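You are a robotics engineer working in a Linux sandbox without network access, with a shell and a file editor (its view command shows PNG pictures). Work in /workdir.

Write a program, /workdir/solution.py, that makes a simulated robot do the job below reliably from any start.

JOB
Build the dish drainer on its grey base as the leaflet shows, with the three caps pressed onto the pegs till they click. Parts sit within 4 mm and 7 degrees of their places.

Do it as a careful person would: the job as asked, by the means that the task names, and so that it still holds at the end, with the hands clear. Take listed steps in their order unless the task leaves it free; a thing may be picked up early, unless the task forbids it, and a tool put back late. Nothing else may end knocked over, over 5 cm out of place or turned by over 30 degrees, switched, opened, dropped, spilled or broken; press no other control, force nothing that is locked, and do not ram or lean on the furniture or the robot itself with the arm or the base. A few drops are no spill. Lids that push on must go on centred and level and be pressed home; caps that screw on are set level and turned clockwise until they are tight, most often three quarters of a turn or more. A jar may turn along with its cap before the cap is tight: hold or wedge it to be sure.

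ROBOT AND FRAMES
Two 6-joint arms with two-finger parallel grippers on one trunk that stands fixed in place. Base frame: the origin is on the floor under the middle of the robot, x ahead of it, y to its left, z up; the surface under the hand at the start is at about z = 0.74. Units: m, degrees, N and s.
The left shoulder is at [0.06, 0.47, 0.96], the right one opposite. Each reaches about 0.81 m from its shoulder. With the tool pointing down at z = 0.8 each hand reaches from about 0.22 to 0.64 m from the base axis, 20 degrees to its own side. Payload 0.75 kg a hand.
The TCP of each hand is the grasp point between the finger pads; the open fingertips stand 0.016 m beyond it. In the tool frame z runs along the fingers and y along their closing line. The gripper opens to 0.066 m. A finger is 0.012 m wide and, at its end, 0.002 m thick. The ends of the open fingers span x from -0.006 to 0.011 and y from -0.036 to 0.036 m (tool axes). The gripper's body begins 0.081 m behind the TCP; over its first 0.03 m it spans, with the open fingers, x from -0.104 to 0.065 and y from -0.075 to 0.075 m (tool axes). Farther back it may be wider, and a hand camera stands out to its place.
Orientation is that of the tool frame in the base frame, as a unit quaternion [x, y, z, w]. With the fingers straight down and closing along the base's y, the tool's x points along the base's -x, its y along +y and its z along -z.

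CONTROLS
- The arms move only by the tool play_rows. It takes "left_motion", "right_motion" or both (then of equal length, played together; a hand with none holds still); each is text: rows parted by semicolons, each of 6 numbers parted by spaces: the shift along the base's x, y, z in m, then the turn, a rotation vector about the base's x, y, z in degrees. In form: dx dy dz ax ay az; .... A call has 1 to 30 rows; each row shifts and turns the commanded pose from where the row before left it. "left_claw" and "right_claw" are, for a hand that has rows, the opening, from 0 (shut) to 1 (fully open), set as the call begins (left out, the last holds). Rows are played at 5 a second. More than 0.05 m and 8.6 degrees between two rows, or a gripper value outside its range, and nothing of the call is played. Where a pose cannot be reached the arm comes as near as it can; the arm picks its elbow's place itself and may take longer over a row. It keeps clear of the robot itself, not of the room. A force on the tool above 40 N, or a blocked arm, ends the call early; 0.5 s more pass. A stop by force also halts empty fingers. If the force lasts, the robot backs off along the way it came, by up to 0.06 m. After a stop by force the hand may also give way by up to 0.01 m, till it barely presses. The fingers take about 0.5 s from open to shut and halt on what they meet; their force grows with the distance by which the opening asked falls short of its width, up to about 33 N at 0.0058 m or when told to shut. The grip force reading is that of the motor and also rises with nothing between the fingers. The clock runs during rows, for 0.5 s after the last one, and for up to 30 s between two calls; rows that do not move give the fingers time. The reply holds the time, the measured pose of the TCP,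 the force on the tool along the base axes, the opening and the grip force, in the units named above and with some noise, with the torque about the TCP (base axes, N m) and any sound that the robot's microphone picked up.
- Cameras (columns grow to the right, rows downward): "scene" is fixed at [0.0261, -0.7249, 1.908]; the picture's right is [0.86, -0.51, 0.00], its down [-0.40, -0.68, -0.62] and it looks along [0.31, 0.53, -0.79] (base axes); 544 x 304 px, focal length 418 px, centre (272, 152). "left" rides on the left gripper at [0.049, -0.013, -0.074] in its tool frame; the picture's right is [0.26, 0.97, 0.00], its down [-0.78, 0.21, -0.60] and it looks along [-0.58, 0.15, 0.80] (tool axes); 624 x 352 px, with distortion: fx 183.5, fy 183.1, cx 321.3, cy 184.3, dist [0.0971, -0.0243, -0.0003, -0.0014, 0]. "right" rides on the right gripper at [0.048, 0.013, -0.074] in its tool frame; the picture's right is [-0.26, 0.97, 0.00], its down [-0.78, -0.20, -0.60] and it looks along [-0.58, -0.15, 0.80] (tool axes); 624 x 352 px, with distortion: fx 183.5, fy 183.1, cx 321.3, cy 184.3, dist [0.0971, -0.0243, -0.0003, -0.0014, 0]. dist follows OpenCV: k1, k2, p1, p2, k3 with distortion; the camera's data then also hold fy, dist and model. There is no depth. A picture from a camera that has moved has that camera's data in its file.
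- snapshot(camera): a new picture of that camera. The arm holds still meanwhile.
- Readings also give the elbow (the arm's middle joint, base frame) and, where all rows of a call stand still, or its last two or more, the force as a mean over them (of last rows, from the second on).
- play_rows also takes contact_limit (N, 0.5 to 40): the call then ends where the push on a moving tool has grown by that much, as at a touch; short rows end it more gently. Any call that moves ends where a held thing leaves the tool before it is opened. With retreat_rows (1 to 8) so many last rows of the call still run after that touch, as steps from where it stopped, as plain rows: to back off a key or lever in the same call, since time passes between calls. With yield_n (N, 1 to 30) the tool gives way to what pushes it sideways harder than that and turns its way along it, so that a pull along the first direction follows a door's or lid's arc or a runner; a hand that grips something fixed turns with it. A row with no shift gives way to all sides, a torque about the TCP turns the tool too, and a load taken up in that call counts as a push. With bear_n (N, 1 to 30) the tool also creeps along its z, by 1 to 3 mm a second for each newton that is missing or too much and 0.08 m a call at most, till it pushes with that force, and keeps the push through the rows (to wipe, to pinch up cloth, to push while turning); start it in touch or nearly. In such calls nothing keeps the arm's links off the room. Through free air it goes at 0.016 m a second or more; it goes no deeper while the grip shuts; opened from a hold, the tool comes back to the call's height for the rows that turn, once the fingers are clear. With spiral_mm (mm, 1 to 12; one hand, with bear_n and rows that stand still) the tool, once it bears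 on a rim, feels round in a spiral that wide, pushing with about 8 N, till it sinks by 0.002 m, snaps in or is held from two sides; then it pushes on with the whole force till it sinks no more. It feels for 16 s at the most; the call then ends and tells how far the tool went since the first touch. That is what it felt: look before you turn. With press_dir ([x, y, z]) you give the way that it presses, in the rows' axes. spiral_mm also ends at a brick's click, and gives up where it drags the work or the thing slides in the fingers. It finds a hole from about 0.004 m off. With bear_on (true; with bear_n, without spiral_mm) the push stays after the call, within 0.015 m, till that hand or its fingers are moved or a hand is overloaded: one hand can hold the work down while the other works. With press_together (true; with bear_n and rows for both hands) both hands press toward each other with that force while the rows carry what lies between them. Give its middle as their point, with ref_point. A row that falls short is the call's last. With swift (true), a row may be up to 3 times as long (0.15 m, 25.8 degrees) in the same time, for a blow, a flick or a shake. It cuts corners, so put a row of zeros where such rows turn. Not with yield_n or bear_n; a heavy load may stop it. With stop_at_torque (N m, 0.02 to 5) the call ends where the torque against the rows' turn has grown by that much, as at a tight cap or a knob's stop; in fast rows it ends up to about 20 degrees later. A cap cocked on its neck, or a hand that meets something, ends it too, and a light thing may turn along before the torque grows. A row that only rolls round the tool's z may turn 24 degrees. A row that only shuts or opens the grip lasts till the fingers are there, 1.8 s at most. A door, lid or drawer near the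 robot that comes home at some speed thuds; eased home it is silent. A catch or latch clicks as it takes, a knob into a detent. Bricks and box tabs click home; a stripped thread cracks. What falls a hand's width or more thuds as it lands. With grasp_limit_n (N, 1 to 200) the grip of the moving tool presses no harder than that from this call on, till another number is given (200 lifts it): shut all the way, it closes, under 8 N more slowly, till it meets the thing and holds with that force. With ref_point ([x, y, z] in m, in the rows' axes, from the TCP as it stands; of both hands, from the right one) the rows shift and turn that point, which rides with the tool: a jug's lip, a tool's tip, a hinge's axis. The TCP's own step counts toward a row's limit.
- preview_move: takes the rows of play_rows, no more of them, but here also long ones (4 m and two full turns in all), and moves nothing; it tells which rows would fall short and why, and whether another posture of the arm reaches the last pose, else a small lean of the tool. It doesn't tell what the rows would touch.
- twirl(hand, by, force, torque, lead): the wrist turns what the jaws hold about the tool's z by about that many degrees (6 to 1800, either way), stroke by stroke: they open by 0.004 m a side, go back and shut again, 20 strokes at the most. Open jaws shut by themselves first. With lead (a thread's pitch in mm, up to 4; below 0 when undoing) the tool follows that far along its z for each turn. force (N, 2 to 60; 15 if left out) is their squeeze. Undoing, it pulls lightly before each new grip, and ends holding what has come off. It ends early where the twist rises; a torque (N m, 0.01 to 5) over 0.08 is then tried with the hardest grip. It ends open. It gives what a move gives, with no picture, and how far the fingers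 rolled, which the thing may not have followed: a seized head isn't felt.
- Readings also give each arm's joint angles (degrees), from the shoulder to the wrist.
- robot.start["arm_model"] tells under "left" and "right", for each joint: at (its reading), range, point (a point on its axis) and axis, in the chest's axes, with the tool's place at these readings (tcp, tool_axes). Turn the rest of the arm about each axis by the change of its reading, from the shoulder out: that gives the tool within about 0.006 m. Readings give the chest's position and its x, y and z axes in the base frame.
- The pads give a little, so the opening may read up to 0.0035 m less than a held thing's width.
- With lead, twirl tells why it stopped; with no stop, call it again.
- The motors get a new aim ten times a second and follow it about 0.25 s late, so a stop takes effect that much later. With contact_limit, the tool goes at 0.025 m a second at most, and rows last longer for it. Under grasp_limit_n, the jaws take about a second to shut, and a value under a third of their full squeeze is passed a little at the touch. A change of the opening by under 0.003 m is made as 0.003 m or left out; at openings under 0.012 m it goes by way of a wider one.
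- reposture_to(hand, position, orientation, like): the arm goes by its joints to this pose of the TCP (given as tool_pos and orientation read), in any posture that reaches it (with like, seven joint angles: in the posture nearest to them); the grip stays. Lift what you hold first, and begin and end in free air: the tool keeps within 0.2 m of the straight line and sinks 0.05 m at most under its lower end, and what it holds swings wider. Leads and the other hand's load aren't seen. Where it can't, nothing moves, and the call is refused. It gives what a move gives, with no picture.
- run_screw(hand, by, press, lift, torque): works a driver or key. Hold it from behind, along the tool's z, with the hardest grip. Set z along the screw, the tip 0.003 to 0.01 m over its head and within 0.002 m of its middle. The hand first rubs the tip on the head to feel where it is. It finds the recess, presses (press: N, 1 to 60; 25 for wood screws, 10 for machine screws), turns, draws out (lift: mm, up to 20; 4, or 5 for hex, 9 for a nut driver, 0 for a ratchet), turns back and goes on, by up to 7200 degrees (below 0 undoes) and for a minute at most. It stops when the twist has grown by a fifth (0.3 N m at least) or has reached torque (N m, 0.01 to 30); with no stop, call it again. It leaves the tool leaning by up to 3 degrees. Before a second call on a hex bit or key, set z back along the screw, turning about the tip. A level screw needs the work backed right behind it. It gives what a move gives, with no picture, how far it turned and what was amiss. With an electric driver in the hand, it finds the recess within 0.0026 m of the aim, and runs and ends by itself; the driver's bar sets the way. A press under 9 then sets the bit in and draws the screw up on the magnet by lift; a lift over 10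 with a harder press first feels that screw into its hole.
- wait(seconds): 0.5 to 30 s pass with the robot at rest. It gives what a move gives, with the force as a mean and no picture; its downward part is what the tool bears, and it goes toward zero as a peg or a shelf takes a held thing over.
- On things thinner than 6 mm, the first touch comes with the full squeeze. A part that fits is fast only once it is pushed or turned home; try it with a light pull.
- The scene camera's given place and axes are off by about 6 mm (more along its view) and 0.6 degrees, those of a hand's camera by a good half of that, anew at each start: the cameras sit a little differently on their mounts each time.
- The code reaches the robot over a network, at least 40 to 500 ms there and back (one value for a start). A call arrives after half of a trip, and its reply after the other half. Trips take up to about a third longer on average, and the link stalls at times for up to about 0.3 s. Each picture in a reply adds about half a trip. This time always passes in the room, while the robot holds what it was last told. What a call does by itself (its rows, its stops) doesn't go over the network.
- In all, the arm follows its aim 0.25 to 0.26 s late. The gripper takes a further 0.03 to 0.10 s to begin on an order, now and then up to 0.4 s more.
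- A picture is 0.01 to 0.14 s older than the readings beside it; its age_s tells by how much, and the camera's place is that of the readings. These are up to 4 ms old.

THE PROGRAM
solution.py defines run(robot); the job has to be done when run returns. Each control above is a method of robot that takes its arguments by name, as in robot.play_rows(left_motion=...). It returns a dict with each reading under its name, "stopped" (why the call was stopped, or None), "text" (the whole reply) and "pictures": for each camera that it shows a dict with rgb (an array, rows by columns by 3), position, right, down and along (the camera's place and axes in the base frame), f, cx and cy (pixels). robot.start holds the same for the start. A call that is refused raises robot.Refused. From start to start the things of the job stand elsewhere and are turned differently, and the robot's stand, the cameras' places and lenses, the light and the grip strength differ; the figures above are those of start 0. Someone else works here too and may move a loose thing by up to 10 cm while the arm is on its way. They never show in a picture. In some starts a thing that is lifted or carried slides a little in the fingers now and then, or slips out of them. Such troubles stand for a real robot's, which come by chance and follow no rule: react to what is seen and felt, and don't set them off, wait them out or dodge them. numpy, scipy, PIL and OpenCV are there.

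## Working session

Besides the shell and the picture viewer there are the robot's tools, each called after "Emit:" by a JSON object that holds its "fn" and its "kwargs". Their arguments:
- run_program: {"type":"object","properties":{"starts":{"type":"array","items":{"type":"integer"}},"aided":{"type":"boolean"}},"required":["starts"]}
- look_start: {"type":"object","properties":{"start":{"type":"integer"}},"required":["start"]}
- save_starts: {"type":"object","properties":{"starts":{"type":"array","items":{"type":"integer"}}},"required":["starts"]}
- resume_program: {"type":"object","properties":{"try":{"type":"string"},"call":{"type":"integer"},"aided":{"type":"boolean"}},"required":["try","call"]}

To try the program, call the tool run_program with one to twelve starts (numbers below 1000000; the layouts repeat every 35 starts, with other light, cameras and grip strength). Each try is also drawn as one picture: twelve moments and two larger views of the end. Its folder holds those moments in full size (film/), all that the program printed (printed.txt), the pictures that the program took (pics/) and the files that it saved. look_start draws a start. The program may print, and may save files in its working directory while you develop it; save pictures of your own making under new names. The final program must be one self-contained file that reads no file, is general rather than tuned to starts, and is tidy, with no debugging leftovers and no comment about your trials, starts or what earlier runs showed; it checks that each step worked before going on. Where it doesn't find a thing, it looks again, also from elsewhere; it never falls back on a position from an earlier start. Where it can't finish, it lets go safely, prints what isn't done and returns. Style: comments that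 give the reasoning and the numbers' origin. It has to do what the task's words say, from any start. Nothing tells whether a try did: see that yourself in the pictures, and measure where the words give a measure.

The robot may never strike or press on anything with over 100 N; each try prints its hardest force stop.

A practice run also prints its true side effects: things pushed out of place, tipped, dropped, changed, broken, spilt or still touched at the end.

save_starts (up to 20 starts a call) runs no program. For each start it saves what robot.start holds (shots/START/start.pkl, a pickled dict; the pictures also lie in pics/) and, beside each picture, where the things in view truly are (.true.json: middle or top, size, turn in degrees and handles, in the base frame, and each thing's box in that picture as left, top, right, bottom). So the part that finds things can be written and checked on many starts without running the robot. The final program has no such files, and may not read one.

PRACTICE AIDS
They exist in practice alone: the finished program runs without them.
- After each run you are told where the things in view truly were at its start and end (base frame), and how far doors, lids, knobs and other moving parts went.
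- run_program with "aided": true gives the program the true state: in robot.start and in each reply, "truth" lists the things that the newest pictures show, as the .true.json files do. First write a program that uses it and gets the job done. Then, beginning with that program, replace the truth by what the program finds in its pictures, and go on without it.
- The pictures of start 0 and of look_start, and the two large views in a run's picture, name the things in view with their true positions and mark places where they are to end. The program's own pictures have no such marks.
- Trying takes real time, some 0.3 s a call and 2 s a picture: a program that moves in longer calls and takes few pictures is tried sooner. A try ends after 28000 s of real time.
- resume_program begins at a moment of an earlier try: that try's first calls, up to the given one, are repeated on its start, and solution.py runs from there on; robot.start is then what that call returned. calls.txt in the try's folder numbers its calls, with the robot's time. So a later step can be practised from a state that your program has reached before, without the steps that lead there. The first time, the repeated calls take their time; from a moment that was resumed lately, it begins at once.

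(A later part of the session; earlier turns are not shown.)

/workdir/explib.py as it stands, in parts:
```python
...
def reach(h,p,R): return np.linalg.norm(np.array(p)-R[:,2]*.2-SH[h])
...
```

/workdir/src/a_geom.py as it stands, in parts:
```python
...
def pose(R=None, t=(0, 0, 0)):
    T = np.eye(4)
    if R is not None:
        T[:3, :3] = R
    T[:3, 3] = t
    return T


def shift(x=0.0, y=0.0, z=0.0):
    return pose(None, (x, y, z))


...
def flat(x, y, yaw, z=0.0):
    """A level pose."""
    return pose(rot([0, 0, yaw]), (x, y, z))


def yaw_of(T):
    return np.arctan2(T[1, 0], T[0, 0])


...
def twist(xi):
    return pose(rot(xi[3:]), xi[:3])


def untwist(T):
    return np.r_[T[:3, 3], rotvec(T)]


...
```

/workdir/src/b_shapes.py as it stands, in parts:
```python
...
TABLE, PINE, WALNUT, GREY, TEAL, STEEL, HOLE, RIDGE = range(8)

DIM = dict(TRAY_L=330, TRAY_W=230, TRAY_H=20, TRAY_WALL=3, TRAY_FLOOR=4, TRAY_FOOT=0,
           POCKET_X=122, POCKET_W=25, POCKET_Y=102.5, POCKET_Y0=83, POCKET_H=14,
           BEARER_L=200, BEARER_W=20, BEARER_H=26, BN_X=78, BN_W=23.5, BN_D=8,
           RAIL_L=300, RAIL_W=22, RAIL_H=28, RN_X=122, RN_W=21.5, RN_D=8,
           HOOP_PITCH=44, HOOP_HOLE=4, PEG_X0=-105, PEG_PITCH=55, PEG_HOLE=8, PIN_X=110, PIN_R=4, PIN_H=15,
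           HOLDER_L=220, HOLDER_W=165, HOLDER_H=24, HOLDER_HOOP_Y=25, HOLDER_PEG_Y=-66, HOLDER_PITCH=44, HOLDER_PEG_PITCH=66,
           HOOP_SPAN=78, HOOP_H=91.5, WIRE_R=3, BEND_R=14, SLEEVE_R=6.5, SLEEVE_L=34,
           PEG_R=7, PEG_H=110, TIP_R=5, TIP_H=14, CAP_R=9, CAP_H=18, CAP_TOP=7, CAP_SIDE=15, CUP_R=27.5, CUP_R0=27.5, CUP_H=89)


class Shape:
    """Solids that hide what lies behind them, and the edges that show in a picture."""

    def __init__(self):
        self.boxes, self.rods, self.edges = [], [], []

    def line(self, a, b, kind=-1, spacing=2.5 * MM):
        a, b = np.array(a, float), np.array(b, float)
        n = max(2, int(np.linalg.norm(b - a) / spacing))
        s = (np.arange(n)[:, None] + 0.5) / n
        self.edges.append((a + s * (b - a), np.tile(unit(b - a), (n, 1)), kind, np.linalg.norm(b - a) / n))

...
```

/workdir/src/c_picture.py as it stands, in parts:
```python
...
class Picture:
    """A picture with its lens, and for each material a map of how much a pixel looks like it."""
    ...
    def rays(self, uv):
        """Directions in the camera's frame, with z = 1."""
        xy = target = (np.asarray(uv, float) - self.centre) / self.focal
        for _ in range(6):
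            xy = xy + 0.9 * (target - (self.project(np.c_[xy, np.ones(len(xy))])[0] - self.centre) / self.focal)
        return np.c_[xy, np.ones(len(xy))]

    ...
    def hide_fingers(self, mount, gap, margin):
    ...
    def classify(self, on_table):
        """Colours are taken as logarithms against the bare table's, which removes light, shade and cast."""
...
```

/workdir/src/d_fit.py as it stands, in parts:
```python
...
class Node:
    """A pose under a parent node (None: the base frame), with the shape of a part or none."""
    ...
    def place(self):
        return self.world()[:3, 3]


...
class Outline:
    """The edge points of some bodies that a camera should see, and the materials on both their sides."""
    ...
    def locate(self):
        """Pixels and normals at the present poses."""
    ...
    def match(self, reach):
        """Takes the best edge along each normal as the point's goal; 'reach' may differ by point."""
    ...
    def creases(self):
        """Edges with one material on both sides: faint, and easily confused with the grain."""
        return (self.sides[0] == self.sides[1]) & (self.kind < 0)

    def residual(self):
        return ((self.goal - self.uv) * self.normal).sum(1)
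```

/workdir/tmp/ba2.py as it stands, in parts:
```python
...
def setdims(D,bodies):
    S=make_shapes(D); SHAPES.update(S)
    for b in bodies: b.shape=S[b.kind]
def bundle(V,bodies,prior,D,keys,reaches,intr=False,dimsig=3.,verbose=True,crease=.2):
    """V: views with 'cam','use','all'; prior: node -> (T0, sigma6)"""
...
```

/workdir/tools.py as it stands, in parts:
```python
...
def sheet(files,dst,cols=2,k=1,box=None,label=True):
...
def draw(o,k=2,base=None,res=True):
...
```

```bash
cd /workdir; cat > src/e_kin.py <<'E'


# ----------------------------------------------------------------------------
# The arms' geometry, as the arm model in robot.start gives it. The six angles
# are: heading, shoulder, elbow, forearm roll, wrist bend and hand roll.
# ----------------------------------------------------------------------------
SHOULDER = {"left": np.array([0.06, 0.47, 0.96]), "right": np.array([0.06, -0.47, 0.96])}
UPPER_ARM, FOREARM, HAND_LENGTH = np.array([0.06, 0.0, 0.3]), 0.3, 0.1997
JOINT_AXES = np.eye(3)[[2, 1, 1, 0, 1, 0]]
TOOL_AXES = np.array([[0.0, 0, 1], [0, 1, 0], [-1, 0, 0]])
JOINT_LOW = np.array([-175, -104, 2, -175, -105, -175]) * DEG
JOINT_HIGH = np.array([175, 70, 178, 175, 126, 175]) * DEG


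def forward(hand, q):
    """The tool's pose, and a point on each joint's axis with that axis."""
    R, p, points, axes = np.eye(3), SHOULDER[hand], [], []
    links = (np.zeros(3), UPPER_ARM, np.zeros(3), (FOREARM, 0, 0), np.zeros(3), (HAND_LENGTH, 0, 0))
    for axis, angle, link in zip(JOINT_AXES, q - np.array([0, 0, np.pi / 2, 0, 0, 0]), links):
        points.append(p)
        axes.append(R @ axis)
        R = R @ rot(axis * angle)
        p = p + R @ link
    return pose(R @ TOOL_AXES, p), np.array(points), np.array(axes)


def jacobian(hand, q):
    """Shift of the TCP and turn of the tool, in base axes, for a turn of each joint."""
    T, points, axes = forward(hand, q)
    return np.c_[np.cross(axes, T[:3, 3] - points), axes].T


def wrist_distance(hand, T):
    return np.linalg.norm(T[:3, 3] - HAND_LENGTH * T[:3, 2] - SHOULDER[hand])


def inverse(hand, T):
    """The angles with the elbow up and the wrist bent down; the arm is stretched toward what it cannot reach."""
    w = T[:3, 3] - HAND_LENGTH * T[:3, 2] - SHOULDER[hand]
    a, d = np.linalg.norm(UPPER_ARM), np.linalg.norm(w)
    at_shoulder = np.arccos(np.clip((a * a + d * d - FOREARM ** 2) / (2 * a * d), -1, 1))
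    at_elbow = np.arccos(np.clip((d * d - a * a - FOREARM ** 2) / (2 * a * FOREARM), -1, 1))
    crank = np.arctan2(UPPER_ARM[0], UPPER_ARM[2])
    q = [np.arctan2(w[1], w[0]), np.arctan2(np.hypot(*w[:2]), w[2]) - at_shoulder - crank, at_elbow + crank]
    R = (rot(UP * q[0]) @ rot([0, q[1] + q[2] - np.pi / 2, 0])).T @ T[:3, :3] @ TOOL_AXES.T
    return np.r_[q, np.arctan2(R[1, 0], -R[2, 0]), np.arccos(np.clip(R[0, 0], -1, 1)), np.arctan2(R[0, 1], R[0, 2])]
E
cat > tmp/base.py <<'E'
import sys,glob; sys.path.insert(0,'/workdir')
exec(''.join(open(f).read() for f in sorted(glob.glob('/workdir/src/[a-e]_*.py'))))
from tools import *
import time
np.set_printoptions(suppress=True,linewidth=200,precision=2)
def toolpose(st,h): return pose(Rotation.from_quat(st[h+'_orientation']).as_matrix(),st[h+'_tool_pos'])
def truth_bodies(things):
    B=[]
    for t in things:
        k={'drainer base':'tray','notched bearer':'bearer','plate hoop':'hoop','glass peg':'peg','cutlery cup':'cup','peg cap':'cap','hoop holder':'holder'}.get(t['name'],t['name'])
        B.append(Node(k,flat(*t['centre'][:2],(t['yaw']+(90 if k in('bearer','hoop') else 0))*DEG,t['foot_top_z'][0]),kind=k))
    return B
E
cat > tmp/j1.py <<'E'
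exec(open('/workdir/tmp/base.py').read())
L=pickle.load(open('runs/007_start0/log.pkl','rb'))
print({k:v for k,v in L[4][1]['pictures']['right'].items() if k!='rgb'})
G=[l for l in L if l[0]=='go']
for h,i in (('right',110),('right',112),('left',240),('left',241)):
    print(h,inverse(h,toolpose(G[i][1],h))/DEG,G[i][1][h+'_joint angles'],untwist(inv(forward(h,inverse(h,toolpose(G[i][1],h)))[0])@toolpose(G[i][1],h)))
h='right'
for l in G[3:64]:
    qc=inverse(h,pose(l[2][h][1],l[2][h][0])); qr=inverse(h,toolpose(l[1],h))
    print(qc/DEG,(qr-qc)/DEG,l[1][h+'_joint angles'])
E
python tmp/j1.py
```

```text
{'position': array([ 0.34, -0.15,  0.96]), 'right': array([-0.55,  0.83,  0.1 ]), 'down': array([0.52, 0.24, 0.82]), 'along': array([ 0.66,  0.5 , -0.56]), 'f': 183.5, 'cx': 321.3, 'cy': 184.3, 'fy': 183.1, 'dist': array([ 0.1 , -0.02, -0.  , -0.  ,  0.  ]), 'model': 'radial', 'age_s': 0.095}
right [52.19 19.36 86.28 -4.27 74.29 79.72] [52.2, 19.4, 0.0, 86.2, -4.3, 74.3, 79.7] [-0.  0.  0.  0.  0. -0.]
right [52.91 13.87 98.23  0.28 53.71  3.21] [52.9, 13.9, 0.0, 98.1, 0.3, 53.8, 3.1] [ 0.  0. -0.  0.  0. -0.]
left [-11.5  -19.03 131.05 -10.54  60.02  45.19] [11.5, -18.9, 0.0, 130.9, 10.5, 60.2, -45.2] [-0. -0. -0. -0. -0.  0.]
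left [ -8.4   -0.88 106.54  -1.24  76.41  94.98] [8.4, -0.8, 0.0, 106.4, 1.3, 76.4, -95.0] [-0. -0.  0.  0. -0. -0.]
[47.42 21.13 94.67  0.   44.2  -0.  ] [-0.96 -0.68 -0.05  1.96  1.01 -1.83] [46.5, 20.5, 0.0, 94.5, 1.8, 45.3, -1.7]
[47.23 21.36 94.3   0.09 44.34 -0.25] [-0.75 -0.59  0.37  1.93  0.87 -1.7 ] [46.5, 20.9, 0.0, 94.5, 1.9, 45.3, -1.9]
[47.03 21.59 93.93  0.19 44.49 -0.5 ] [-0.55 -0.62  0.71  1.77  0.72 -1.53] [46.5, 21.1, 0.0, 94.5, 1.9, 45.3, -2.0]
[46.84 21.82 93.55  0.28 44.63 -0.74] [-0.35 -0.6   0.91  1.85  0.72 -1.63] [46.5, 21.3, 0.0, 94.4, 2.0, 45.5, -2.3]
[46.65 22.05 93.17  0.37 44.78 -0.99] [-0.33 -0.62  1.01  1.84  0.64 -1.6 ] [46.4, 21.5, 0.0, 94.0, 2.1, 45.6, -2.6]
[46.46 22.29 92.79  0.46 44.92 -1.23] [-0.3  -0.61  1.05  1.82  0.59 -1.56] [46.2, 21.8, 0.0, 93.7, 2.2, 45.7, -2.8]
[46.65 22.05 93.17  0.37 44.78 -0.99] [-0.49 -0.36  0.62  1.91  0.77 -1.8 ] [46.2, 21.8, 0.0, 93.6, 2.2, 45.7, -2.8]
[46.84 21.82 93.55  0.28 44.63 -0.74] [-0.66 -0.13  0.26  1.93  0.8  -1.99] [46.2, 21.8, 0.0, 93.6, 2.2, 45.6, -2.8]
[47.03 21.59 93.93  0.19 44.49 -0.5 ] [-0.82  0.15 -0.16  1.86  0.98 -2.1 ] [46.2, 21.8, 0.0, 93.7, 2.2, 45.5, -2.8]
[47.23 21.36 94.3   0.09 44.34 -0.25] [-0.82  0.34 -0.2   1.83  1.09 -2.04] [46.4, 21.8, 0.0, 94.0, 2.1, 45.5, -2.5]
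[47.42 21.13 94.67  0.   44.2  -0.  ] [-0.81  0.52  0.04  1.91  0.77 -2.09] [46.6, 21.8, 0.0, 94.5, 2.0, 45.1, -2.2]
[47.61 20.9  95.04 -0.1  44.06  0.25] [-0.78  0.77 -0.23  1.88  1.03 -2.04] [46.8, 21.8, 0.0, 94.7, 1.9, 45.1, -1.9]
[47.81 20.67 95.4  -0.19 43.93  0.51] [-0.78  0.9  -0.34  1.9   1.02 -2.06] [47.0, 21.6, 0.0, 95.0, 1.8, 45.0, -1.6]
[48.01 20.44 95.77 -0.29 43.79  0.76] [-0.92  0.72 -0.12  1.97  0.96 -2.24] [47.1, 21.2, 0.0, 95.5, 1.7, 44.8, -1.6]
[48.21 20.22 96.13 -0.39 43.66  1.02] [-0.92  0.76 -0.19  1.99  0.98 -2.26] [47.3, 21.1, 0.0, 95.8, 1.6, 44.7, -1.4]
[48.41 19.99 96.48 -0.49 43.53  1.28] [-0.94  0.8  -0.23  2.01  0.99 -2.29] [47.5, 20.9, 0.0, 96.1, 1.5, 44.6, -1.1]
[48.21 20.22 96.13 -0.39 43.66  1.02] [-0.72  0.44  0.27  1.9   0.84 -2.02] [47.5, 20.7, 0.0, 96.3, 1.5, 44.5, -1.1]
[48.01 20.44 95.77 -0.29 43.79  0.76] [-0.52  0.21  0.62  1.8   0.73 -1.76] [47.5, 20.7, 0.0, 96.3, 1.5, 44.5, -1.1]
[47.81 20.67 95.4  -0.19 43.93  0.51] [-0.39  0.04  0.63  1.72  0.89 -1.57] [47.4, 20.7, 0.0, 96.0, 1.6, 44.8, -1.3]
[47.61 20.9  95.04 -0.1  44.06  0.25] [-0.33 -0.28  1.01  1.78  0.68 -1.54] [47.3, 20.7, 0.0, 95.9, 1.7, 44.9, -1.4]
[47.42 21.13 94.67  0.   44.2  -0.  ] [-0.39 -0.43  0.88  1.87  0.82 -1.65] [47.1, 20.7, 0.0, 95.5, 1.8, 45.0, -1.6]
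[47.6  21.38 94.27 -0.09 44.36  0.23] [-0.58 -0.56  0.95  1.99  0.62 -1.95] [47.1, 20.9, 0.0, 95.1, 1.8, 45.1, -1.6]
[47.77 21.63 93.86 -0.17 44.51  0.46] [-0.76 -0.56  0.82  2.07  0.74 -2.17] [47.1, 21.2, 0.0, 94.5, 1.8, 45.4, -1.6]
[47.95 21.88 93.45 -0.26 44.67  0.68] [-0.81 -0.6   0.94  1.95  0.71 -2.15] [47.1, 21.4, 0.0, 94.3, 1.7, 45.4, -1.5]
[48.12 22.14 93.04 -0.34 44.82  0.9 ] [-0.74 -0.62  0.86  1.91  0.79 -2.05] [47.4, 21.6, 0.0, 93.8, 1.5, 45.7, -1.1]
[48.3  22.39 92.63 -0.42 44.99  1.13] [-0.87 -0.64  0.96  1.98  0.71 -2.21] [47.5, 21.8, 0.0, 93.5, 1.5, 45.8, -1.0]
[48.12 22.14 93.04 -0.34 44.82  0.9 ] [-0.69 -0.33  0.45  1.89  0.91 -1.98] [47.5, 21.9, 0.0, 93.4, 1.5, 45.8, -1.0]
[47.95 21.88 93.45 -0.26 44.67  0.68] [-0.5  -0.08  0.06  1.8   1.06 -1.75] [47.5, 21.9, 0.0, 93.4, 1.5, 45.8, -1.0]
[47.77 21.63 93.86 -0.17 44.51  0.46] [-0.31  0.2  -0.19  1.7   1.04 -1.46] [47.5, 21.9, 0.0, 93.6, 1.5, 45.7, -1.1]
[47.6  21.38 94.27 -0.09 44.36  0.23] [-0.31  0.42 -0.29  1.68  1.18 -1.44] [47.3, 21.9, 0.0, 93.9, 1.7, 45.6, -1.4]
[47.42 21.13 94.67  0.   44.2  -0.  ] [-0.38  0.65 -0.27  1.83  1.14 -1.6 ] [47.1, 21.9, 0.0, 94.3, 1.8, 45.4, -1.6]
[47.24 20.88 95.07  0.09 44.05 -0.23] [-0.27  0.8  -0.27  1.78  0.99 -1.47] [47.0, 21.8, 0.0, 94.6, 1.8, 45.2, -1.8]
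[47.06 20.63 95.47  0.18 43.9  -0.47] [-0.32  0.84 -0.32  1.87  1.12 -1.58] [46.8, 21.5, 0.0, 95.1, 1.9, 45.0, -2.0]
[46.88 20.38 95.86  0.27 43.76 -0.7 ] [-0.2   0.79 -0.16  1.81  1.01 -1.43] [46.7, 21.2, 0.0, 95.6, 2.0, 44.8, -2.2]
[46.7  20.14 96.26  0.36 43.61 -0.94] [-0.41  0.8  -0.12  1.84  0.87 -1.66] [46.3, 21.0, 0.0, 96.0, 2.2, 44.6, -2.6]
[46.51 19.89 96.65  0.45 43.47 -1.18] [-0.3   0.66 -0.02  1.81  0.92 -1.65] [46.2, 20.6, 0.0, 96.5, 2.2, 44.5, -2.8]
[46.7  20.14 96.26  0.36 43.61 -0.94] [-0.5   0.37  0.44  1.91  0.75 -1.91] [46.2, 20.6, 0.0, 96.5, 2.2, 44.5, -2.8]
[46.88 20.38 95.86  0.27 43.76 -0.7 ] [-0.7   0.11  0.8   2.07  0.75 -2.2 ] [46.2, 20.6, 0.0, 96.5, 2.2, 44.7, -2.8]
[47.06 20.63 95.47  0.18 43.9  -0.47] [-0.84 -0.12  0.73  1.98  0.83 -2.18] [46.2, 20.6, 0.0, 96.1, 2.1, 44.8, -2.7]
[47.24 20.88 95.07  0.09 44.05 -0.23] [-0.86 -0.37  0.75  1.87  0.85 -2.11] [46.3, 20.6, 0.0, 95.7, 2.1, 45.0, -2.5]
[47.42 21.13 94.67  0.   44.2  -0.  ] [-0.75 -0.55  0.82  1.92  0.78 -2.08] [46.6, 20.7, 0.0, 95.3, 2.0, 45.1, -2.2]
[47.42 20.96 94.51  0.   44.53 -0.  ] [-0.71 -0.37  0.97  1.8   0.62 -1.92] [46.6, 20.7, 0.0, 95.3, 2.0, 45.3, -2.2]
[47.42 20.8  94.35  0.   44.85 -0.  ] [-0.79 -0.2   0.97  1.95  0.67 -2.08] [46.6, 20.7, 0.0, 95.1, 1.9, 45.6, -2.2]
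[47.42 20.64 94.18  0.   45.18 -0.  ] [-0.76 -0.08  1.07  1.84  0.59 -1.98] [46.7, 20.7, 0.0, 95.0, 1.9, 46.0, -2.1]
[47.42 20.48 94.01  0.   45.51 -0.  ] [-0.74  0.16  0.71  1.84  0.72 -2.06] [46.7, 20.7, 0.0, 94.6, 1.9, 46.3, -2.1]
[47.42 20.33 93.84  0.   45.83 -0.  ] [-0.73  0.32  0.73  1.77  0.8  -1.85] [46.7, 20.7, 0.0, 94.5, 1.9, 46.7, -2.1]
[47.42 20.48 94.01  0.   45.51 -0.  ] [-0.76  0.06  0.63  1.88  0.99 -1.99] [46.7, 20.7, 0.0, 94.4, 1.9, 46.7, -2.0]
[47.42 20.64 94.18  0.   45.18 -0.  ] [-0.74 -0.06  0.39  1.84  0.99 -1.94] [46.7, 20.7, 0.0, 94.4, 1.9, 46.3, -2.0]
[47.42 20.8  94.35  0.   44.85 -0.  ] [-0.7  -0.2   0.19  1.81  0.97 -1.95] [46.7, 20.7, 0.0, 94.4, 1.9, 45.9, -2.0]
[47.42 20.96 94.51  0.   44.53 -0.  ] [-0.73 -0.38  0.    1.85  1.08 -2.  ] [46.7, 20.7, 0.0, 94.4, 1.9, 45.6, -2.0]
[47.42 21.13 94.67  0.   44.2  -0.  ] [-0.73 -0.5  -0.16  1.88  1.11 -2.03] [46.7, 20.7, 0.0, 94.4, 1.9, 45.3, -2.0]
[47.42 21.29 94.83  0.   43.88 -0.  ] [-0.75 -0.66  0.06  1.92  0.77 -2.02] [46.7, 20.8, 0.0, 94.7, 1.9, 44.8, -2.0]
[47.42 21.46 94.99  0.   43.55 -0.  ] [-0.79 -0.63 -0.02  1.95  0.82 -2.08] [46.7, 20.9, 0.0, 94.8, 1.9, 44.5, -2.0]
[47.42 21.63 95.14  0.   43.23 -0.  ] [-0.73 -0.59 -0.04  1.93  0.8  -2.02] [46.7, 21.2, 0.0, 94.9, 1.9, 44.3, -2.0]
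[47.42 21.8  95.29  0.   42.91 -0.  ] [-0.71 -0.59 -0.12  1.87  1.04 -2.07] [46.7, 21.3, 0.0, 95.0, 1.9, 44.0, -2.0]
[47.42 21.97 95.44  0.   42.59 -0.  ] [-0.7  -0.6  -0.08  1.83  1.02 -1.9 ] [46.7, 21.4, 0.0, 95.3, 1.9, 43.6, -2.0]
[47.42 21.8  95.29  0.   42.91 -0.  ] [-0.7  -0.44  0.12  1.83  0.65 -1.9 ] [46.7, 21.4, 0.0, 95.3, 1.9, 43.6, -2.0]
[47.42 21.63 95.14  0.   43.23 -0.  ] [-0.73 -0.3   0.31  1.97  0.79 -2.11] [46.7, 21.4, 0.0, 95.3, 1.9, 44.1, -2.0]
[47.42 21.46 94.99  0.   43.55 -0.  ] [-0.71 -0.13  0.45  1.93  0.74 -2.06] [46.7, 21.4, 0.0, 95.3, 1.9, 44.4, -2.0]
[47.42 21.29 94.83  0.   43.88 -0.  ] [-0.73  0.05  0.6   1.95  0.78 -2.04] [46.7, 21.4, 0.0, 95.3, 1.9, 44.8, -2.0]
[47.42 21.13 94.67  0.   44.2  -0.  ] [-0.7   0.2   0.78  1.85  0.6  -1.95] [46.7, 21.4, 0.0, 95.3, 1.9, 45.0, -2.0]
```

```bash
cd /workdir; python - <<'E'
import tools,glob
f=sorted(glob.glob('runs/007_start4/pics/*right.png'))
print(len(f))
tools.sheet([f[2],f[30],f[36],f[41]],'tmp/a.png',cols=2,k=1.55)
E
```

```text
59
```

View /workdir/tmp/a.png

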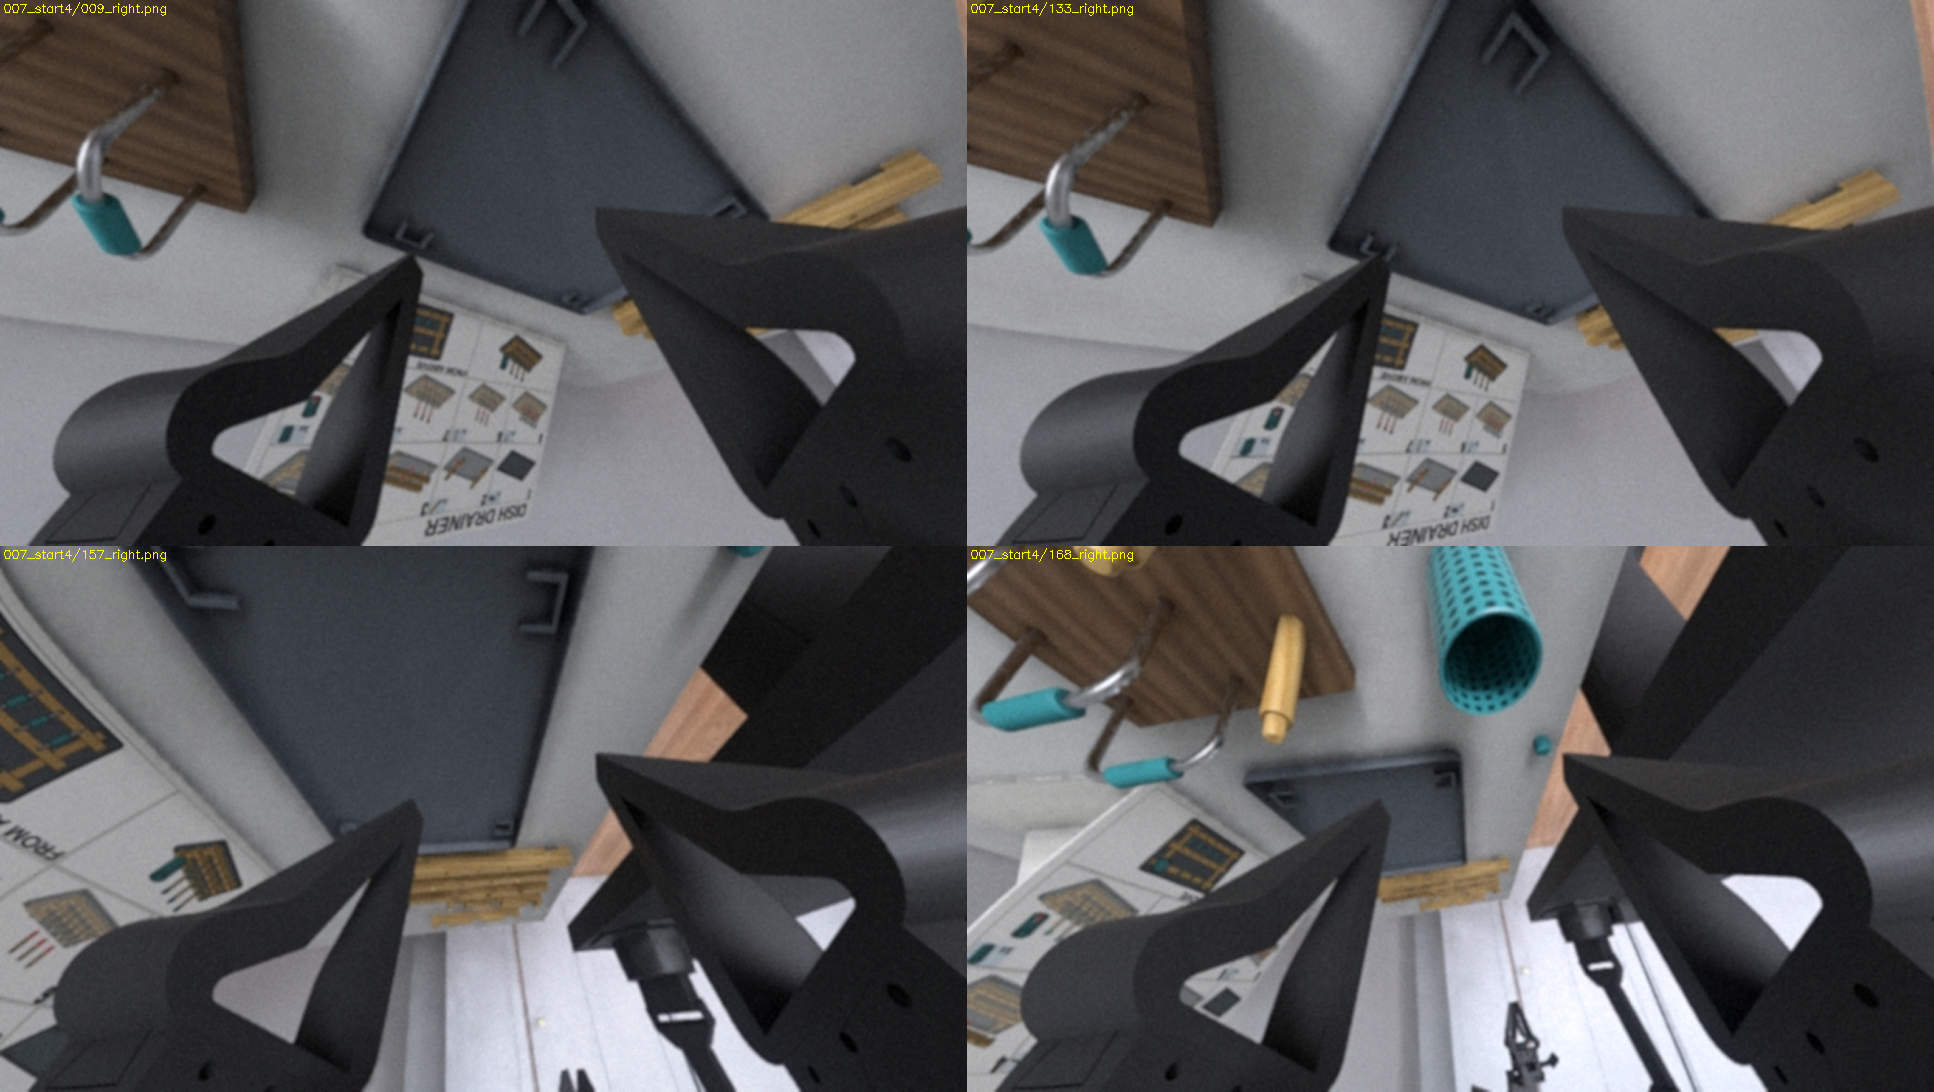

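```bash
cd /workdir; python - <<'E'
import re
s=open('src/b_shapes.py').read()
a=s.index('DIM = dict('); b=s.index('class Shape')
s=s[:a]+'''DIM = dict(TRAY_L=330, TRAY_W=230, TRAY_H=20, TRAY_WALL=3, TRAY_FLOOR=4, TRAY_FOOT=0,
           POCKET_X=120, POCKET_W=25.1, POCKET_Y=103, POCKET_Y0=83, POCKET_H=14,
           BEARER_L=200, BEARER_W=20, BEARER_H=26, BN_X=76, BN_W=23.2, BN_D=8,
           RAIL_L=300, RAIL_W=22, RAIL_H=28, RN_X=120, RN_W=21.2, RN_D=7.5,
           HOOP_PITCH=48, HOOP_HOLE=3.1, PEG_X0=-96, PEG_PITCH=60, PEG_HOLE=7.3, PIN_X=110, PIN_R=4, PIN_H=15,
           HOLDER_L=220, HOLDER_W=165, HOLDER_H=24, HOLDER_HOOP_Y=28, HOLDER_PEG_Y=-65, HOLDER_PITCH=44, HOLDER_PEG_PITCH=66,
           HOOP_SPAN=76, HOOP_H=91.5, WIRE_R=2.5, BEND_R=18, SLEEVE_R=6.5, SLEEVE_L=32,
           PEG_R=7, PEG_H=110, TIP_R=4.5, TIP_H=12, CAP_R=9, CAP_H=18, CAP_TOP=5.9, CAP_SIDE=14.5, CUP_R=27.5, CUP_R0=27.5, CUP_H=89)


'''+s[b:]
open('src/b_shapes.py','w').write(s)
E
cat >> tmp/base.py <<'E'
def fitcam(p,cam,bodies,use,reaches=(28,18,10,6,3,2)):
    T0=cam.T.copy(); info=np.diag(1/np.r_[[.012]*3,[4*DEG]*3]**2)
    for r in reaches:
        o=Outline(p,cam,use,bodies)
        if len(o.P)<10: return None
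        o.locate(); o.match(r)
        for it in range(4):
            o.locate(); J=o.jacobian({cam:0}); e=o.residual(); c=max(.5,r/(2+it*1.5))
            w=o.strength*o.share/(1+(e/c)**2)**2/c**2*np.where(o.creases(),.2 if r<4 else 0,1)*((o.kind!=RIDGE)|(r<7))
            H=J.T@(J*w[:,None])+info
            d=np.linalg.solve(H,J.T@(w*e)-info@untwist(inv(T0)@cam.T)); cam.T=cam.T@twist(d)
    o.locate(); o.H=H; o.good=((abs(o.residual())<.7)&(o.strength>.15))[~o.creases()].mean()
    return o
def views(run):
    L=pickle.load(open(f'runs/{run}/log.pkl','rb')); V=[]
    for i,l in enumerate(L):
        if l[0]=='snap':
            h=list(l[1]['pictures'])[0]
            if h=='scene': continue
            st=[x[1] for x in L[:i] if x[0]=='go'][-1]
            p=Picture(l[1]['pictures'][h]); T=toolpose(st,h); p.hide_fingers(inv(T)@p.given,st[h+'_finger_gap'],7); p.classify(p.free)
            V.append(dict(p=p,h=h,st=st,T=T,cam=Node('cam',p.given.copy()),i=i,run=run,cmd=pose(l[2][h][1],l[2][h][0])))
    return V
def scene(s):
    T={}
    for c in ('scene','left','right'):
        for t in json.load(open(f'shots/{s}/pics/000_{c}.true.json'))['things']: T[(t['name'],tuple(t['centre']))]=t
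    B=[b for b in truth_bodies(T.values()) if b.kind!='holder']
    hp=np.mean([b.place() for b in B if b.kind=='hoop'],0); y=yaw_of([b for b in B if b.kind=='hoop'][0].T)-90*DEG
    B.append(Node('holder',flat(hp[0],hp[1],y,.74)@shift(0,-.028,0),kind='holder'))
    return B
E
sed -i '1s#.*#exec(open("/workdir/tmp/base.py").read())#' tmp/ba2.py
cat > tmp/j2.py <<'E'
exec(open('/workdir/tmp/ba2.py').read().split("if __name__")[0])
for s in (0,4,9):
    B=scene(s); V=views(f'007_start{s}'); t=time.time()
    for v in V:
        o=v['o']=fitcam(v['p'],v['cam'],B,[b for b in B if b.kind!='hoop'])
    for h in HANDS:
        W=[v for v in V if v['h']==h and v['o']]
        # second pass from the median error
        E=np.array([untwist(inv(v['p'].given)@v['cam'].T) for v in W]); m=np.median(E[[v['o'].good>.5 for v in W]],0)
        for v in W:
            c=Node('c',v['p'].given@twist(m)); o=fitcam(v['p'],c,B,[b for b in B if b.kind!='hoop'],(14,10,6,3,2))
            if o and o.good>v['o'].good: v['cam'],v['o']=c,o
        print(s,h,m*[1000,1000,1000,57,57,57],np.array([v['o'].good for v in W]))
    pickle.dump([(v['i'],v['cam'].T,v['o'].good if v['o'] else 0) for v in V],open(f'tmp/cam{s}.pkl','wb'))
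    if s==0: sheet([draw(V[i]['o'],3)[:700,300:1500] for i in (2,40,62,100)],'tmp/a.png',2,k=.8)
E
python tmp/j2.py
```

```text
0 left [ 2.58 -0.36 -6.38  1.36  1.27 -3.91] [0.59 0.6  0.61 0.61 0.58 0.57 0.55 0.6  0.59 0.58 0.56 0.61 0.62 0.62 0.58 0.56 0.59 0.58 0.6  0.61 0.59 0.59 0.58 0.59 0.59 0.58 0.59 0.58 0.61 0.59 0.55 0.6  0.59 0.59 0.71 0.63 0.18 0.77 0.74
 0.7  0.8  0.73 0.77 0.78 0.69 0.81 0.6  0.6  0.78 0.75 0.74 0.64 0.65 0.92 0.73 0.6  0.63 0.66]
0 right [-4.09  3.1  -4.78  1.88 -0.17  2.47] [0.78 0.78 0.78 0.8  0.8  0.8  0.82 0.79 0.78 0.75 0.74 0.76 0.77 0.77 0.8  0.78 0.77 0.78 0.77 0.73 0.78 0.77 0.76 0.74 0.81 0.77 0.79 0.8  0.79 0.79 0.81 0.77 0.73 0.78 0.81 0.69 0.72 0.73 0.6
 0.7  0.74 0.76 0.79 0.75 0.79 0.78 0.74 0.53 0.54 0.63 0.54 0.62 0.56 0.75 0.7  0.7  0.82 0.69]
4 left [ 4.49 -7.28 -0.4  -1.52 -1.77  7.01] [0.71 0.71 0.67 0.69 0.66 0.66 0.7  0.67 0.64 0.67 0.63 0.66 0.67 0.73 0.63 0.65 0.65 0.67 0.69 0.65 0.71 0.68 0.69 0.67 0.65 0.64 0.64 0.68 0.7  0.61 0.7  0.66 0.65 0.68 0.78 0.64 0.67 0.67 0.76
 0.47 0.54 0.64 0.68 0.79 0.65 0.6  0.74 0.62 0.68 0.63 0.67 0.61 0.65 0.56 0.71 0.66 0.7  0.67]
4 right [-2.42 -2.53 -4.86 -0.58  0.49 -1.81] [0.78 0.76 0.75 0.6  0.59 0.48 0.53 0.51 0.76 0.79 0.84 0.79 0.55 0.56 0.58 0.57 0.69 0.61 0.61 0.61 0.61 0.73 0.58 0.6  0.76 0.74 0.72 0.61 0.56 0.57 0.59 0.58 0.76 0.73 0.58 0.74 0.65 0.6  0.59
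 0.58 0.59 0.61 0.65 0.59 0.41 0.66 0.3  0.6  0.76 0.47 0.53 0.54 0.61 0.57 0.62 0.66 0.64 0.65]
9 left [-1.35  0.31 -6.83 -0.76 -0.26 -2.14] [0.53 0.52 0.54 0.55 0.5  0.51 0.51 0.52 0.52 0.49 0.5  0.51 0.54 0.56 0.53 0.53 0.53 0.51 0.55 0.54 0.53 0.5  0.51 0.52 0.53 0.5  0.52 0.52 0.52 0.52 0.49 0.54 0.55 0.52 0.56 0.71 0.77 0.74 0.73
 0.81 0.76 0.72 0.77 0.88 0.7  0.68 0.72 0.66 0.92 0.61 0.6  0.81 0.61 0.73 0.72 0.69 0.64 0.76]
9 right [ 0.12 -2.98 -5.01 -1.14 -0.38  3.72] [0.75 0.74 0.75 0.73 0.74 0.73 0.74 0.73 0.76 0.75 0.76 0.76 0.73 0.75 0.74 0.75 0.74 0.74 0.75 0.75 0.73 0.74 0.74 0.74 0.74 0.74 0.74 0.76 0.76 0.75 0.72 0.74 0.76 0.75 0.8  0.58 0.89 0.74 0.73
 0.75 0.81 0.71 0.7  0.74 0.75 0.6  0.73 0.69 0.72 0.88 0.88 0.72 0.74 0.76 0.69 0.76 0.69 0.59]
```

View /workdir/tmp/a.png

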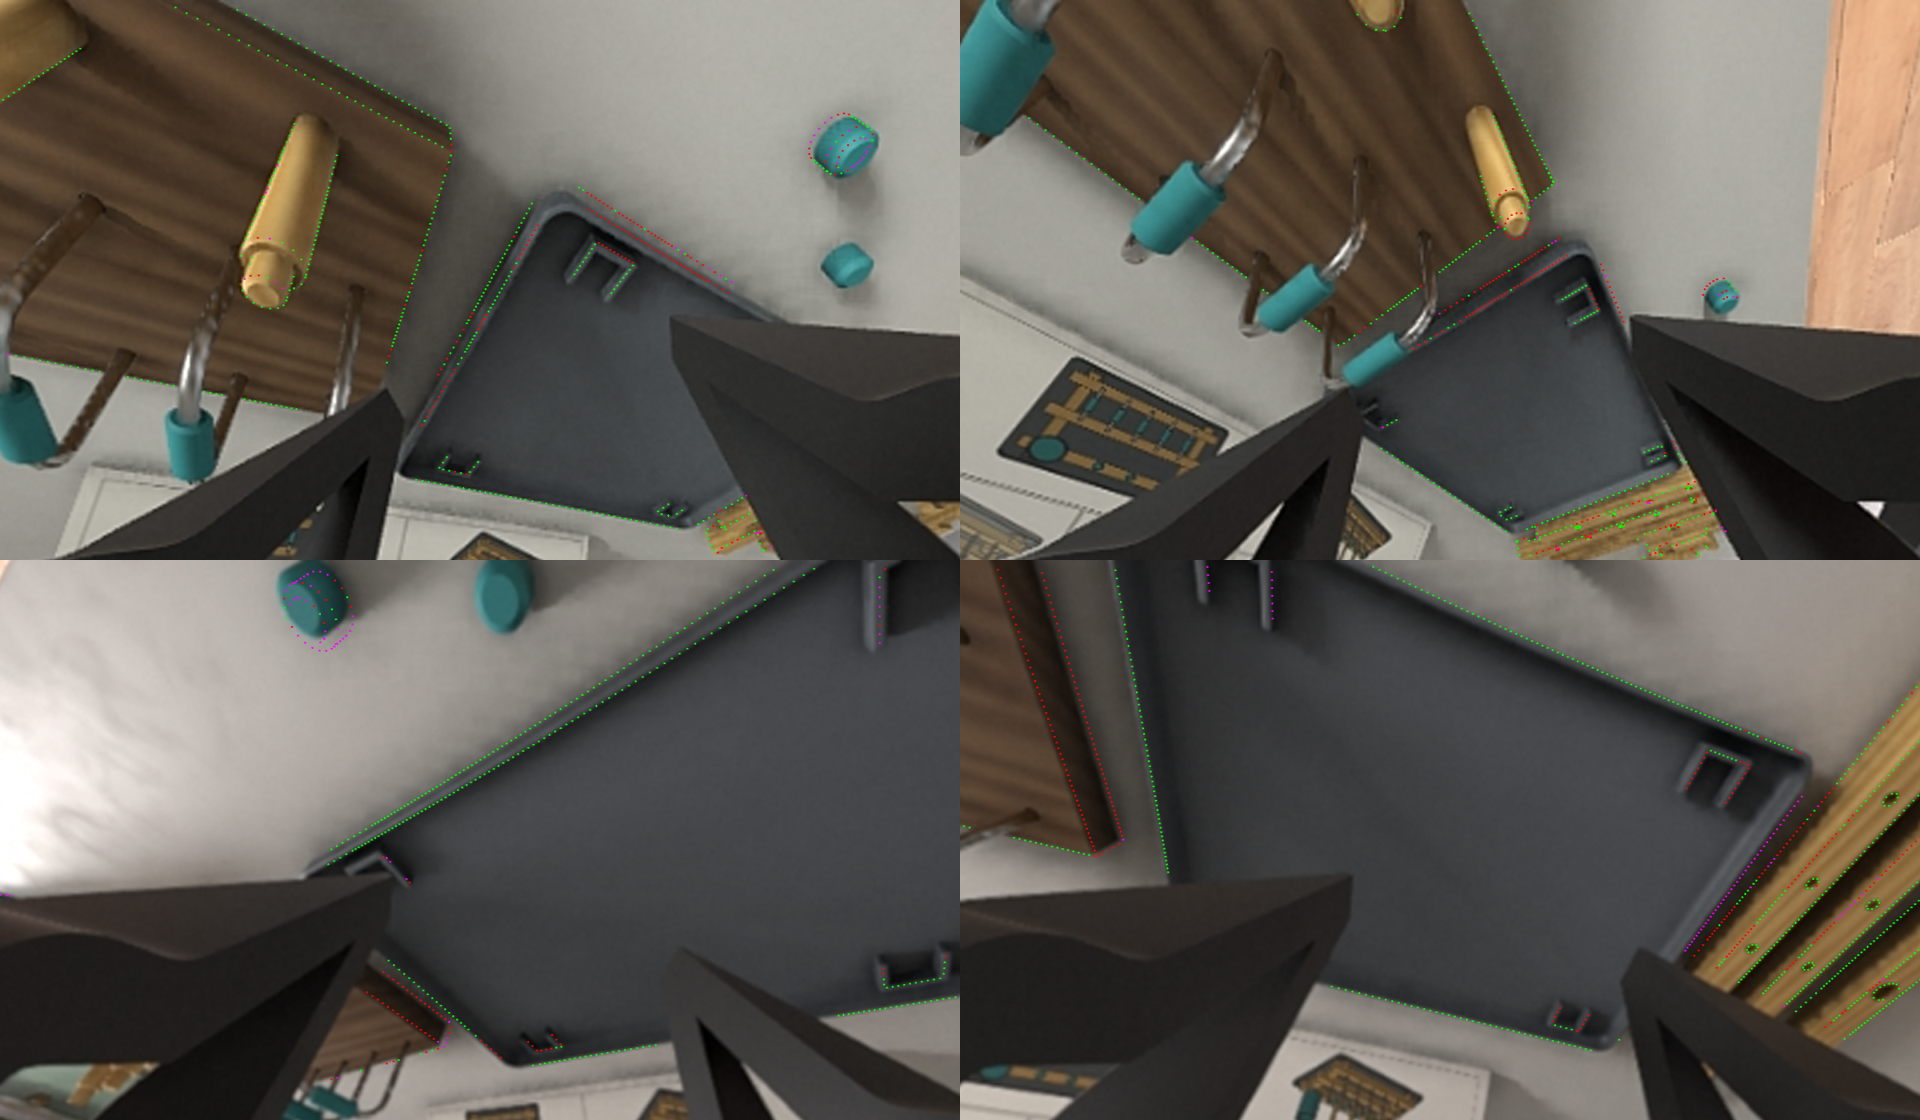

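```bash
cd /workdir; cat > tmp/j3.py <<'E'
exec(open('/workdir/tmp/ba2.py').read().split("if __name__")[0])
im=np.full((900,1800,3),255,np.uint8); K=25
def P(o,z,side): return (int(450+side*900+o*K),int(750-z*K))
for side in (0,1):
    for o in range(-15,16,5): cv2.line(im,P(o,-4,side),P(o,28,side),(200,200,200)); cv2.putText(im,str(o),P(o,-5,side),0,.5,(0,0,0))
    for z in range(0,26,5): cv2.line(im,P(-17,z,side),P(17,z,side),(200,200,200))
out={}
for s in (0,4,9):
    D=dict(DIM); D.update(TRAY_L=325,TRAY_W=226,TRAY_FOOT=1)
    B=scene(s); setdims(D,B); V=views(f'007_start{s}'); cams=pickle.load(open(f'tmp/cam{s}.pkl','rb'))
    for v,c in zip(V,cams): v['cam'].T=c[1]; v['g']=c[2]
    V=[v for n,v in enumerate(V) if v['g']>.45 and (n%59>=35 or n%59==0)]
    prior={}
    for b in B: prior[b]=(b.T.copy(),np.r_[.0004,.0004,.0001,.0005,.0005,.3*DEG] if b.kind not in('hoop','peg') else np.r_[.0005,.0005,.0005,.02,.02,.01])
    prior[B[-1]][1][:2]=.005
    for v in V: v['use']=B; v['all']=B; prior[v['cam']]=(v['cam'].T.copy(),np.r_[[.01]*3,[.05]*3])
    keys=[k for k in D if k not in('TRAY_WALL','TRAY_FLOOR','POCKET_Y0','HOLDER_HOOP_Y','HOLDER_PEG_Y','HOLDER_PITCH','HOLDER_PEG_PITCH','RAIL_L','RAIL_H','CUP_R0')]
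    bundle(V,B,prior,D,keys,(6,4,3,2,2),crease=0)
    pickle.dump((D,[b.T for b in B]),open(f'tmp/ba{s}.pkl','wb'))
    print('holder',untwist(inv(prior[B[-1]][0])@B[-1].T)*1000)
    tray=[b for b in B if b.kind=='tray'][0]
    for v in V:
        o=v['o']; o.locate(); o.match(4); C=inv(tray.T)@v['cam'].T
        m=(o.owner==B.index(tray))&(o.kind<0)&(o.sides.min(0)==TABLE)&(o.strength>.45)&(o.range<.26)
        for g in np.unique(o.group[m]):
            k=np.flatnonzero(m&(o.group==g))
            if len(k)<12: continue
            ax=0 if abs(o.D[k[0],1])>.5 else 1; sg=np.sign(o.P[k[0],ax]); half=(165,115)[ax]
            r=o.picture.rays(o.goal[k])@C[:3,:3].T; a=np.median(np.arctan2(r[:,ax]*sg,-r[:,2])); e=np.array([C[ax,3]*sg*1000-half,C[2,3]*1000])
            pts=[e+(e[1]-z)*np.array([np.tan(a),-1]) for z in (-4,28)]
            cv2.line(im,P(*pts[0],ax),P(*pts[1],ax),{0:(255,0,0),4:(0,150,0),9:(0,0,255)}[s] if 1 else 0,1,cv2.LINE_AA)
cv2.imwrite('tmp/a.png',im)
E
time python tmp/j3.py
```

```text
reach 6 n 27960 mad 0.204 in 0.85
reach 4 n 27874 mad 0.181 in 0.87
reach 3 n 27596 mad 0.172 in 0.89
reach 2 n 27237 mad 0.161 in 0.90
reach 2 n 27271 mad 0.161 in 0.90
TRAY_L=324.35(0.20), TRAY_W=227.32(0.18), TRAY_H=19.78(0.16), TRAY_FOOT=1.00(3.00), POCKET_X=119.94(0.06), POCKET_W=25.04(0.07), POCKET_Y=102.65(0.08), POCKET_H=14.14(0.14), BEARER_L=199.72(0.22), BEARER_W=19.38(0.09), BEARER_H=25.63(0.14), BN_X=76.27(0.16), BN_W=23.60(0.24), BN_D=7.85(0.16), RAIL_W=22.15(0.03), RN_X=120.12(0.13), RN_W=20.68(0.25), RN_D=6.96(0.10), HOOP_PITCH=48.04(0.03), HOOP_HOLE=2.87(0.03), PEG_X0=-96.25(0.11), PEG_PITCH=60.08(0.07), PEG_HOLE=7.05(0.04), PIN_X=108.26(0.28), PIN_R=3.23(0.18), PIN_H=15.00(3.00), HOLDER_L=219.14(0.15), HOLDER_W=164.44(0.13), HOLDER_H=23.71(0.13), HOOP_SPAN=75.25(0.08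), HOOP_H=91.60(0.25), WIRE_R=2.65(0.01), BEND_R=17.49(0.13), SLEEVE_R=6.41(0.01), SLEEVE_L=30.94(0.10), PEG_R=7.07(0.02), PEG_H=107.64(0.33), TIP_R=4.50(0.04), TIP_H=11.42(0.17), CAP_R=9.00(0.05), CAP_H=16.42(0.58), CAP_TOP=7.23(0.44), CAP_SIDE=13.99(0.23), CUP_R=27.14(0.07), CUP_H=87.89(0.21) [183.5 183.1] [321.3 184.3] [ 0.1  -0.02 -0.   -0.    0.  ]
holder [ 0.18  0.39 -0.07  0.35  0.34  5.03]
reach 6 n 25497 mad 0.234 in 0.81
reach 4 n 25229 mad 0.200 in 0.86
reach 3 n 24976 mad 0.190 in 0.87
reach 2 n 24660 mad 0.180 in 0.89
reach 2 n 24630 mad 0.178 in 0.89
TRAY_L=325.86(0.21), TRAY_W=227.28(0.16), TRAY_H=19.37(0.16), TRAY_FOOT=1.00(3.00), POCKET_X=119.85(0.07), POCKET_W=25.04(0.07), POCKET_Y=102.74(0.07), POCKET_H=13.98(0.15), BEARER_L=199.69(0.18), BEARER_W=19.37(0.09), BEARER_H=25.71(0.12), BN_X=76.14(0.12), BN_W=23.39(0.17), BN_D=7.86(0.12), RAIL_W=22.34(0.03), RN_X=120.15(0.15), RN_W=20.70(0.30), RN_D=6.87(0.13), HOOP_PITCH=48.08(0.03), HOOP_HOLE=2.78(0.02), PEG_X0=-96.37(0.10), PEG_PITCH=60.09(0.06), PEG_HOLE=6.81(0.03), PIN_X=108.71(0.38), PIN_R=3.25(0.21), PIN_H=15.00(3.00), HOLDER_L=219.24(0.18), HOLDER_W=164.30(0.17), HOLDER_H=23.55(0.16), HOOP_SPAN=75.61(0.11), HOOP_H=91.59(0.27), WIRE_R=2.55(0.01), BEND_R=18.08(0.19), SLEEVE_R=6.25(0.02), SLEEVE_L=30.80(0.14), PEG_R=7.17(0.02), PEG_H=107.90(0.36), TIP_R=4.53(0.05), TIP_H=11.77(0.25), CAP_R=8.74(0.08), CAP_H=18.07(0.55), CAP_TOP=6.27(0.39), CAP_SIDE=13.70(0.55), CUP_R=26.83(0.06), CUP_H=87.49(0.19) [183.5 183.1] [321.3 184.3] [ 0.1  -0.02 -0.   -0.    0.  ]
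holder [ 0.25  0.37 -0.03  0.21 -0.11  4.96]
reach 6 n 31005 mad 0.190 in 0.85
reach 4 n 30709 mad 0.161 in 0.89
reach 3 n 30361 mad 0.151 in 0.90
reach 2 n 30035 mad 0.142 in 0.92
reach 2 n 30074 mad 0.143 in 0.92
TRAY_L=324.52(0.16), TRAY_W=226.84(0.13), TRAY_H=20.15(0.14), TRAY_FOOT=1.00(3.00), POCKET_X=119.91(0.06), POCKET_W=25.15(0.06), POCKET_Y=102.66(0.06), POCKET_H=14.01(0.13), BEARER_L=199.93(0.16), BEARER_W=19.61(0.05), BEARER_H=25.19(0.09), BN_X=76.22(0.13), BN_W=23.41(0.19), BN_D=8.11(0.10), RAIL_W=22.07(0.02), RN_X=120.12(0.11), RN_W=20.79(0.22), RN_D=7.19(0.09), HOOP_PITCH=48.02(0.02), HOOP_HOLE=3.13(0.02), PEG_X0=-96.27(0.10), PEG_PITCH=60.14(0.07), PEG_HOLE=7.36(0.04), PIN_X=107.33(0.26), PIN_R=3.83(0.14), PIN_H=15.00(3.00), HOLDER_L=219.28(0.15), HOLDER_W=164.80(0.14), HOLDER_H=23.81(0.13), HOOP_SPAN=75.58(0.08), HOOP_H=91.87(0.25), WIRE_R=2.75(0.01), BEND_R=18.35(0.13), SLEEVE_R=6.38(0.02), SLEEVE_L=31.08(0.11), PEG_R=7.05(0.02), PEG_H=107.97(0.33), TIP_R=4.52(0.04), TIP_H=11.47(0.16), CAP_R=8.82(0.07), CAP_H=17.68(0.56), CAP_TOP=6.32(0.52), CAP_SIDE=14.76(0.31), CUP_R=26.86(0.05), CUP_H=88.14(0.16) [183.5 183.1] [321.3 184.3] [ 0.1  -0.02 -0.   -0.    0.  ]
holder [-0.12  0.71 -0.1   0.34 -0.35 -0.55]
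real	3m1.089s
user	3m40.169s
sys	0m3.028s
```

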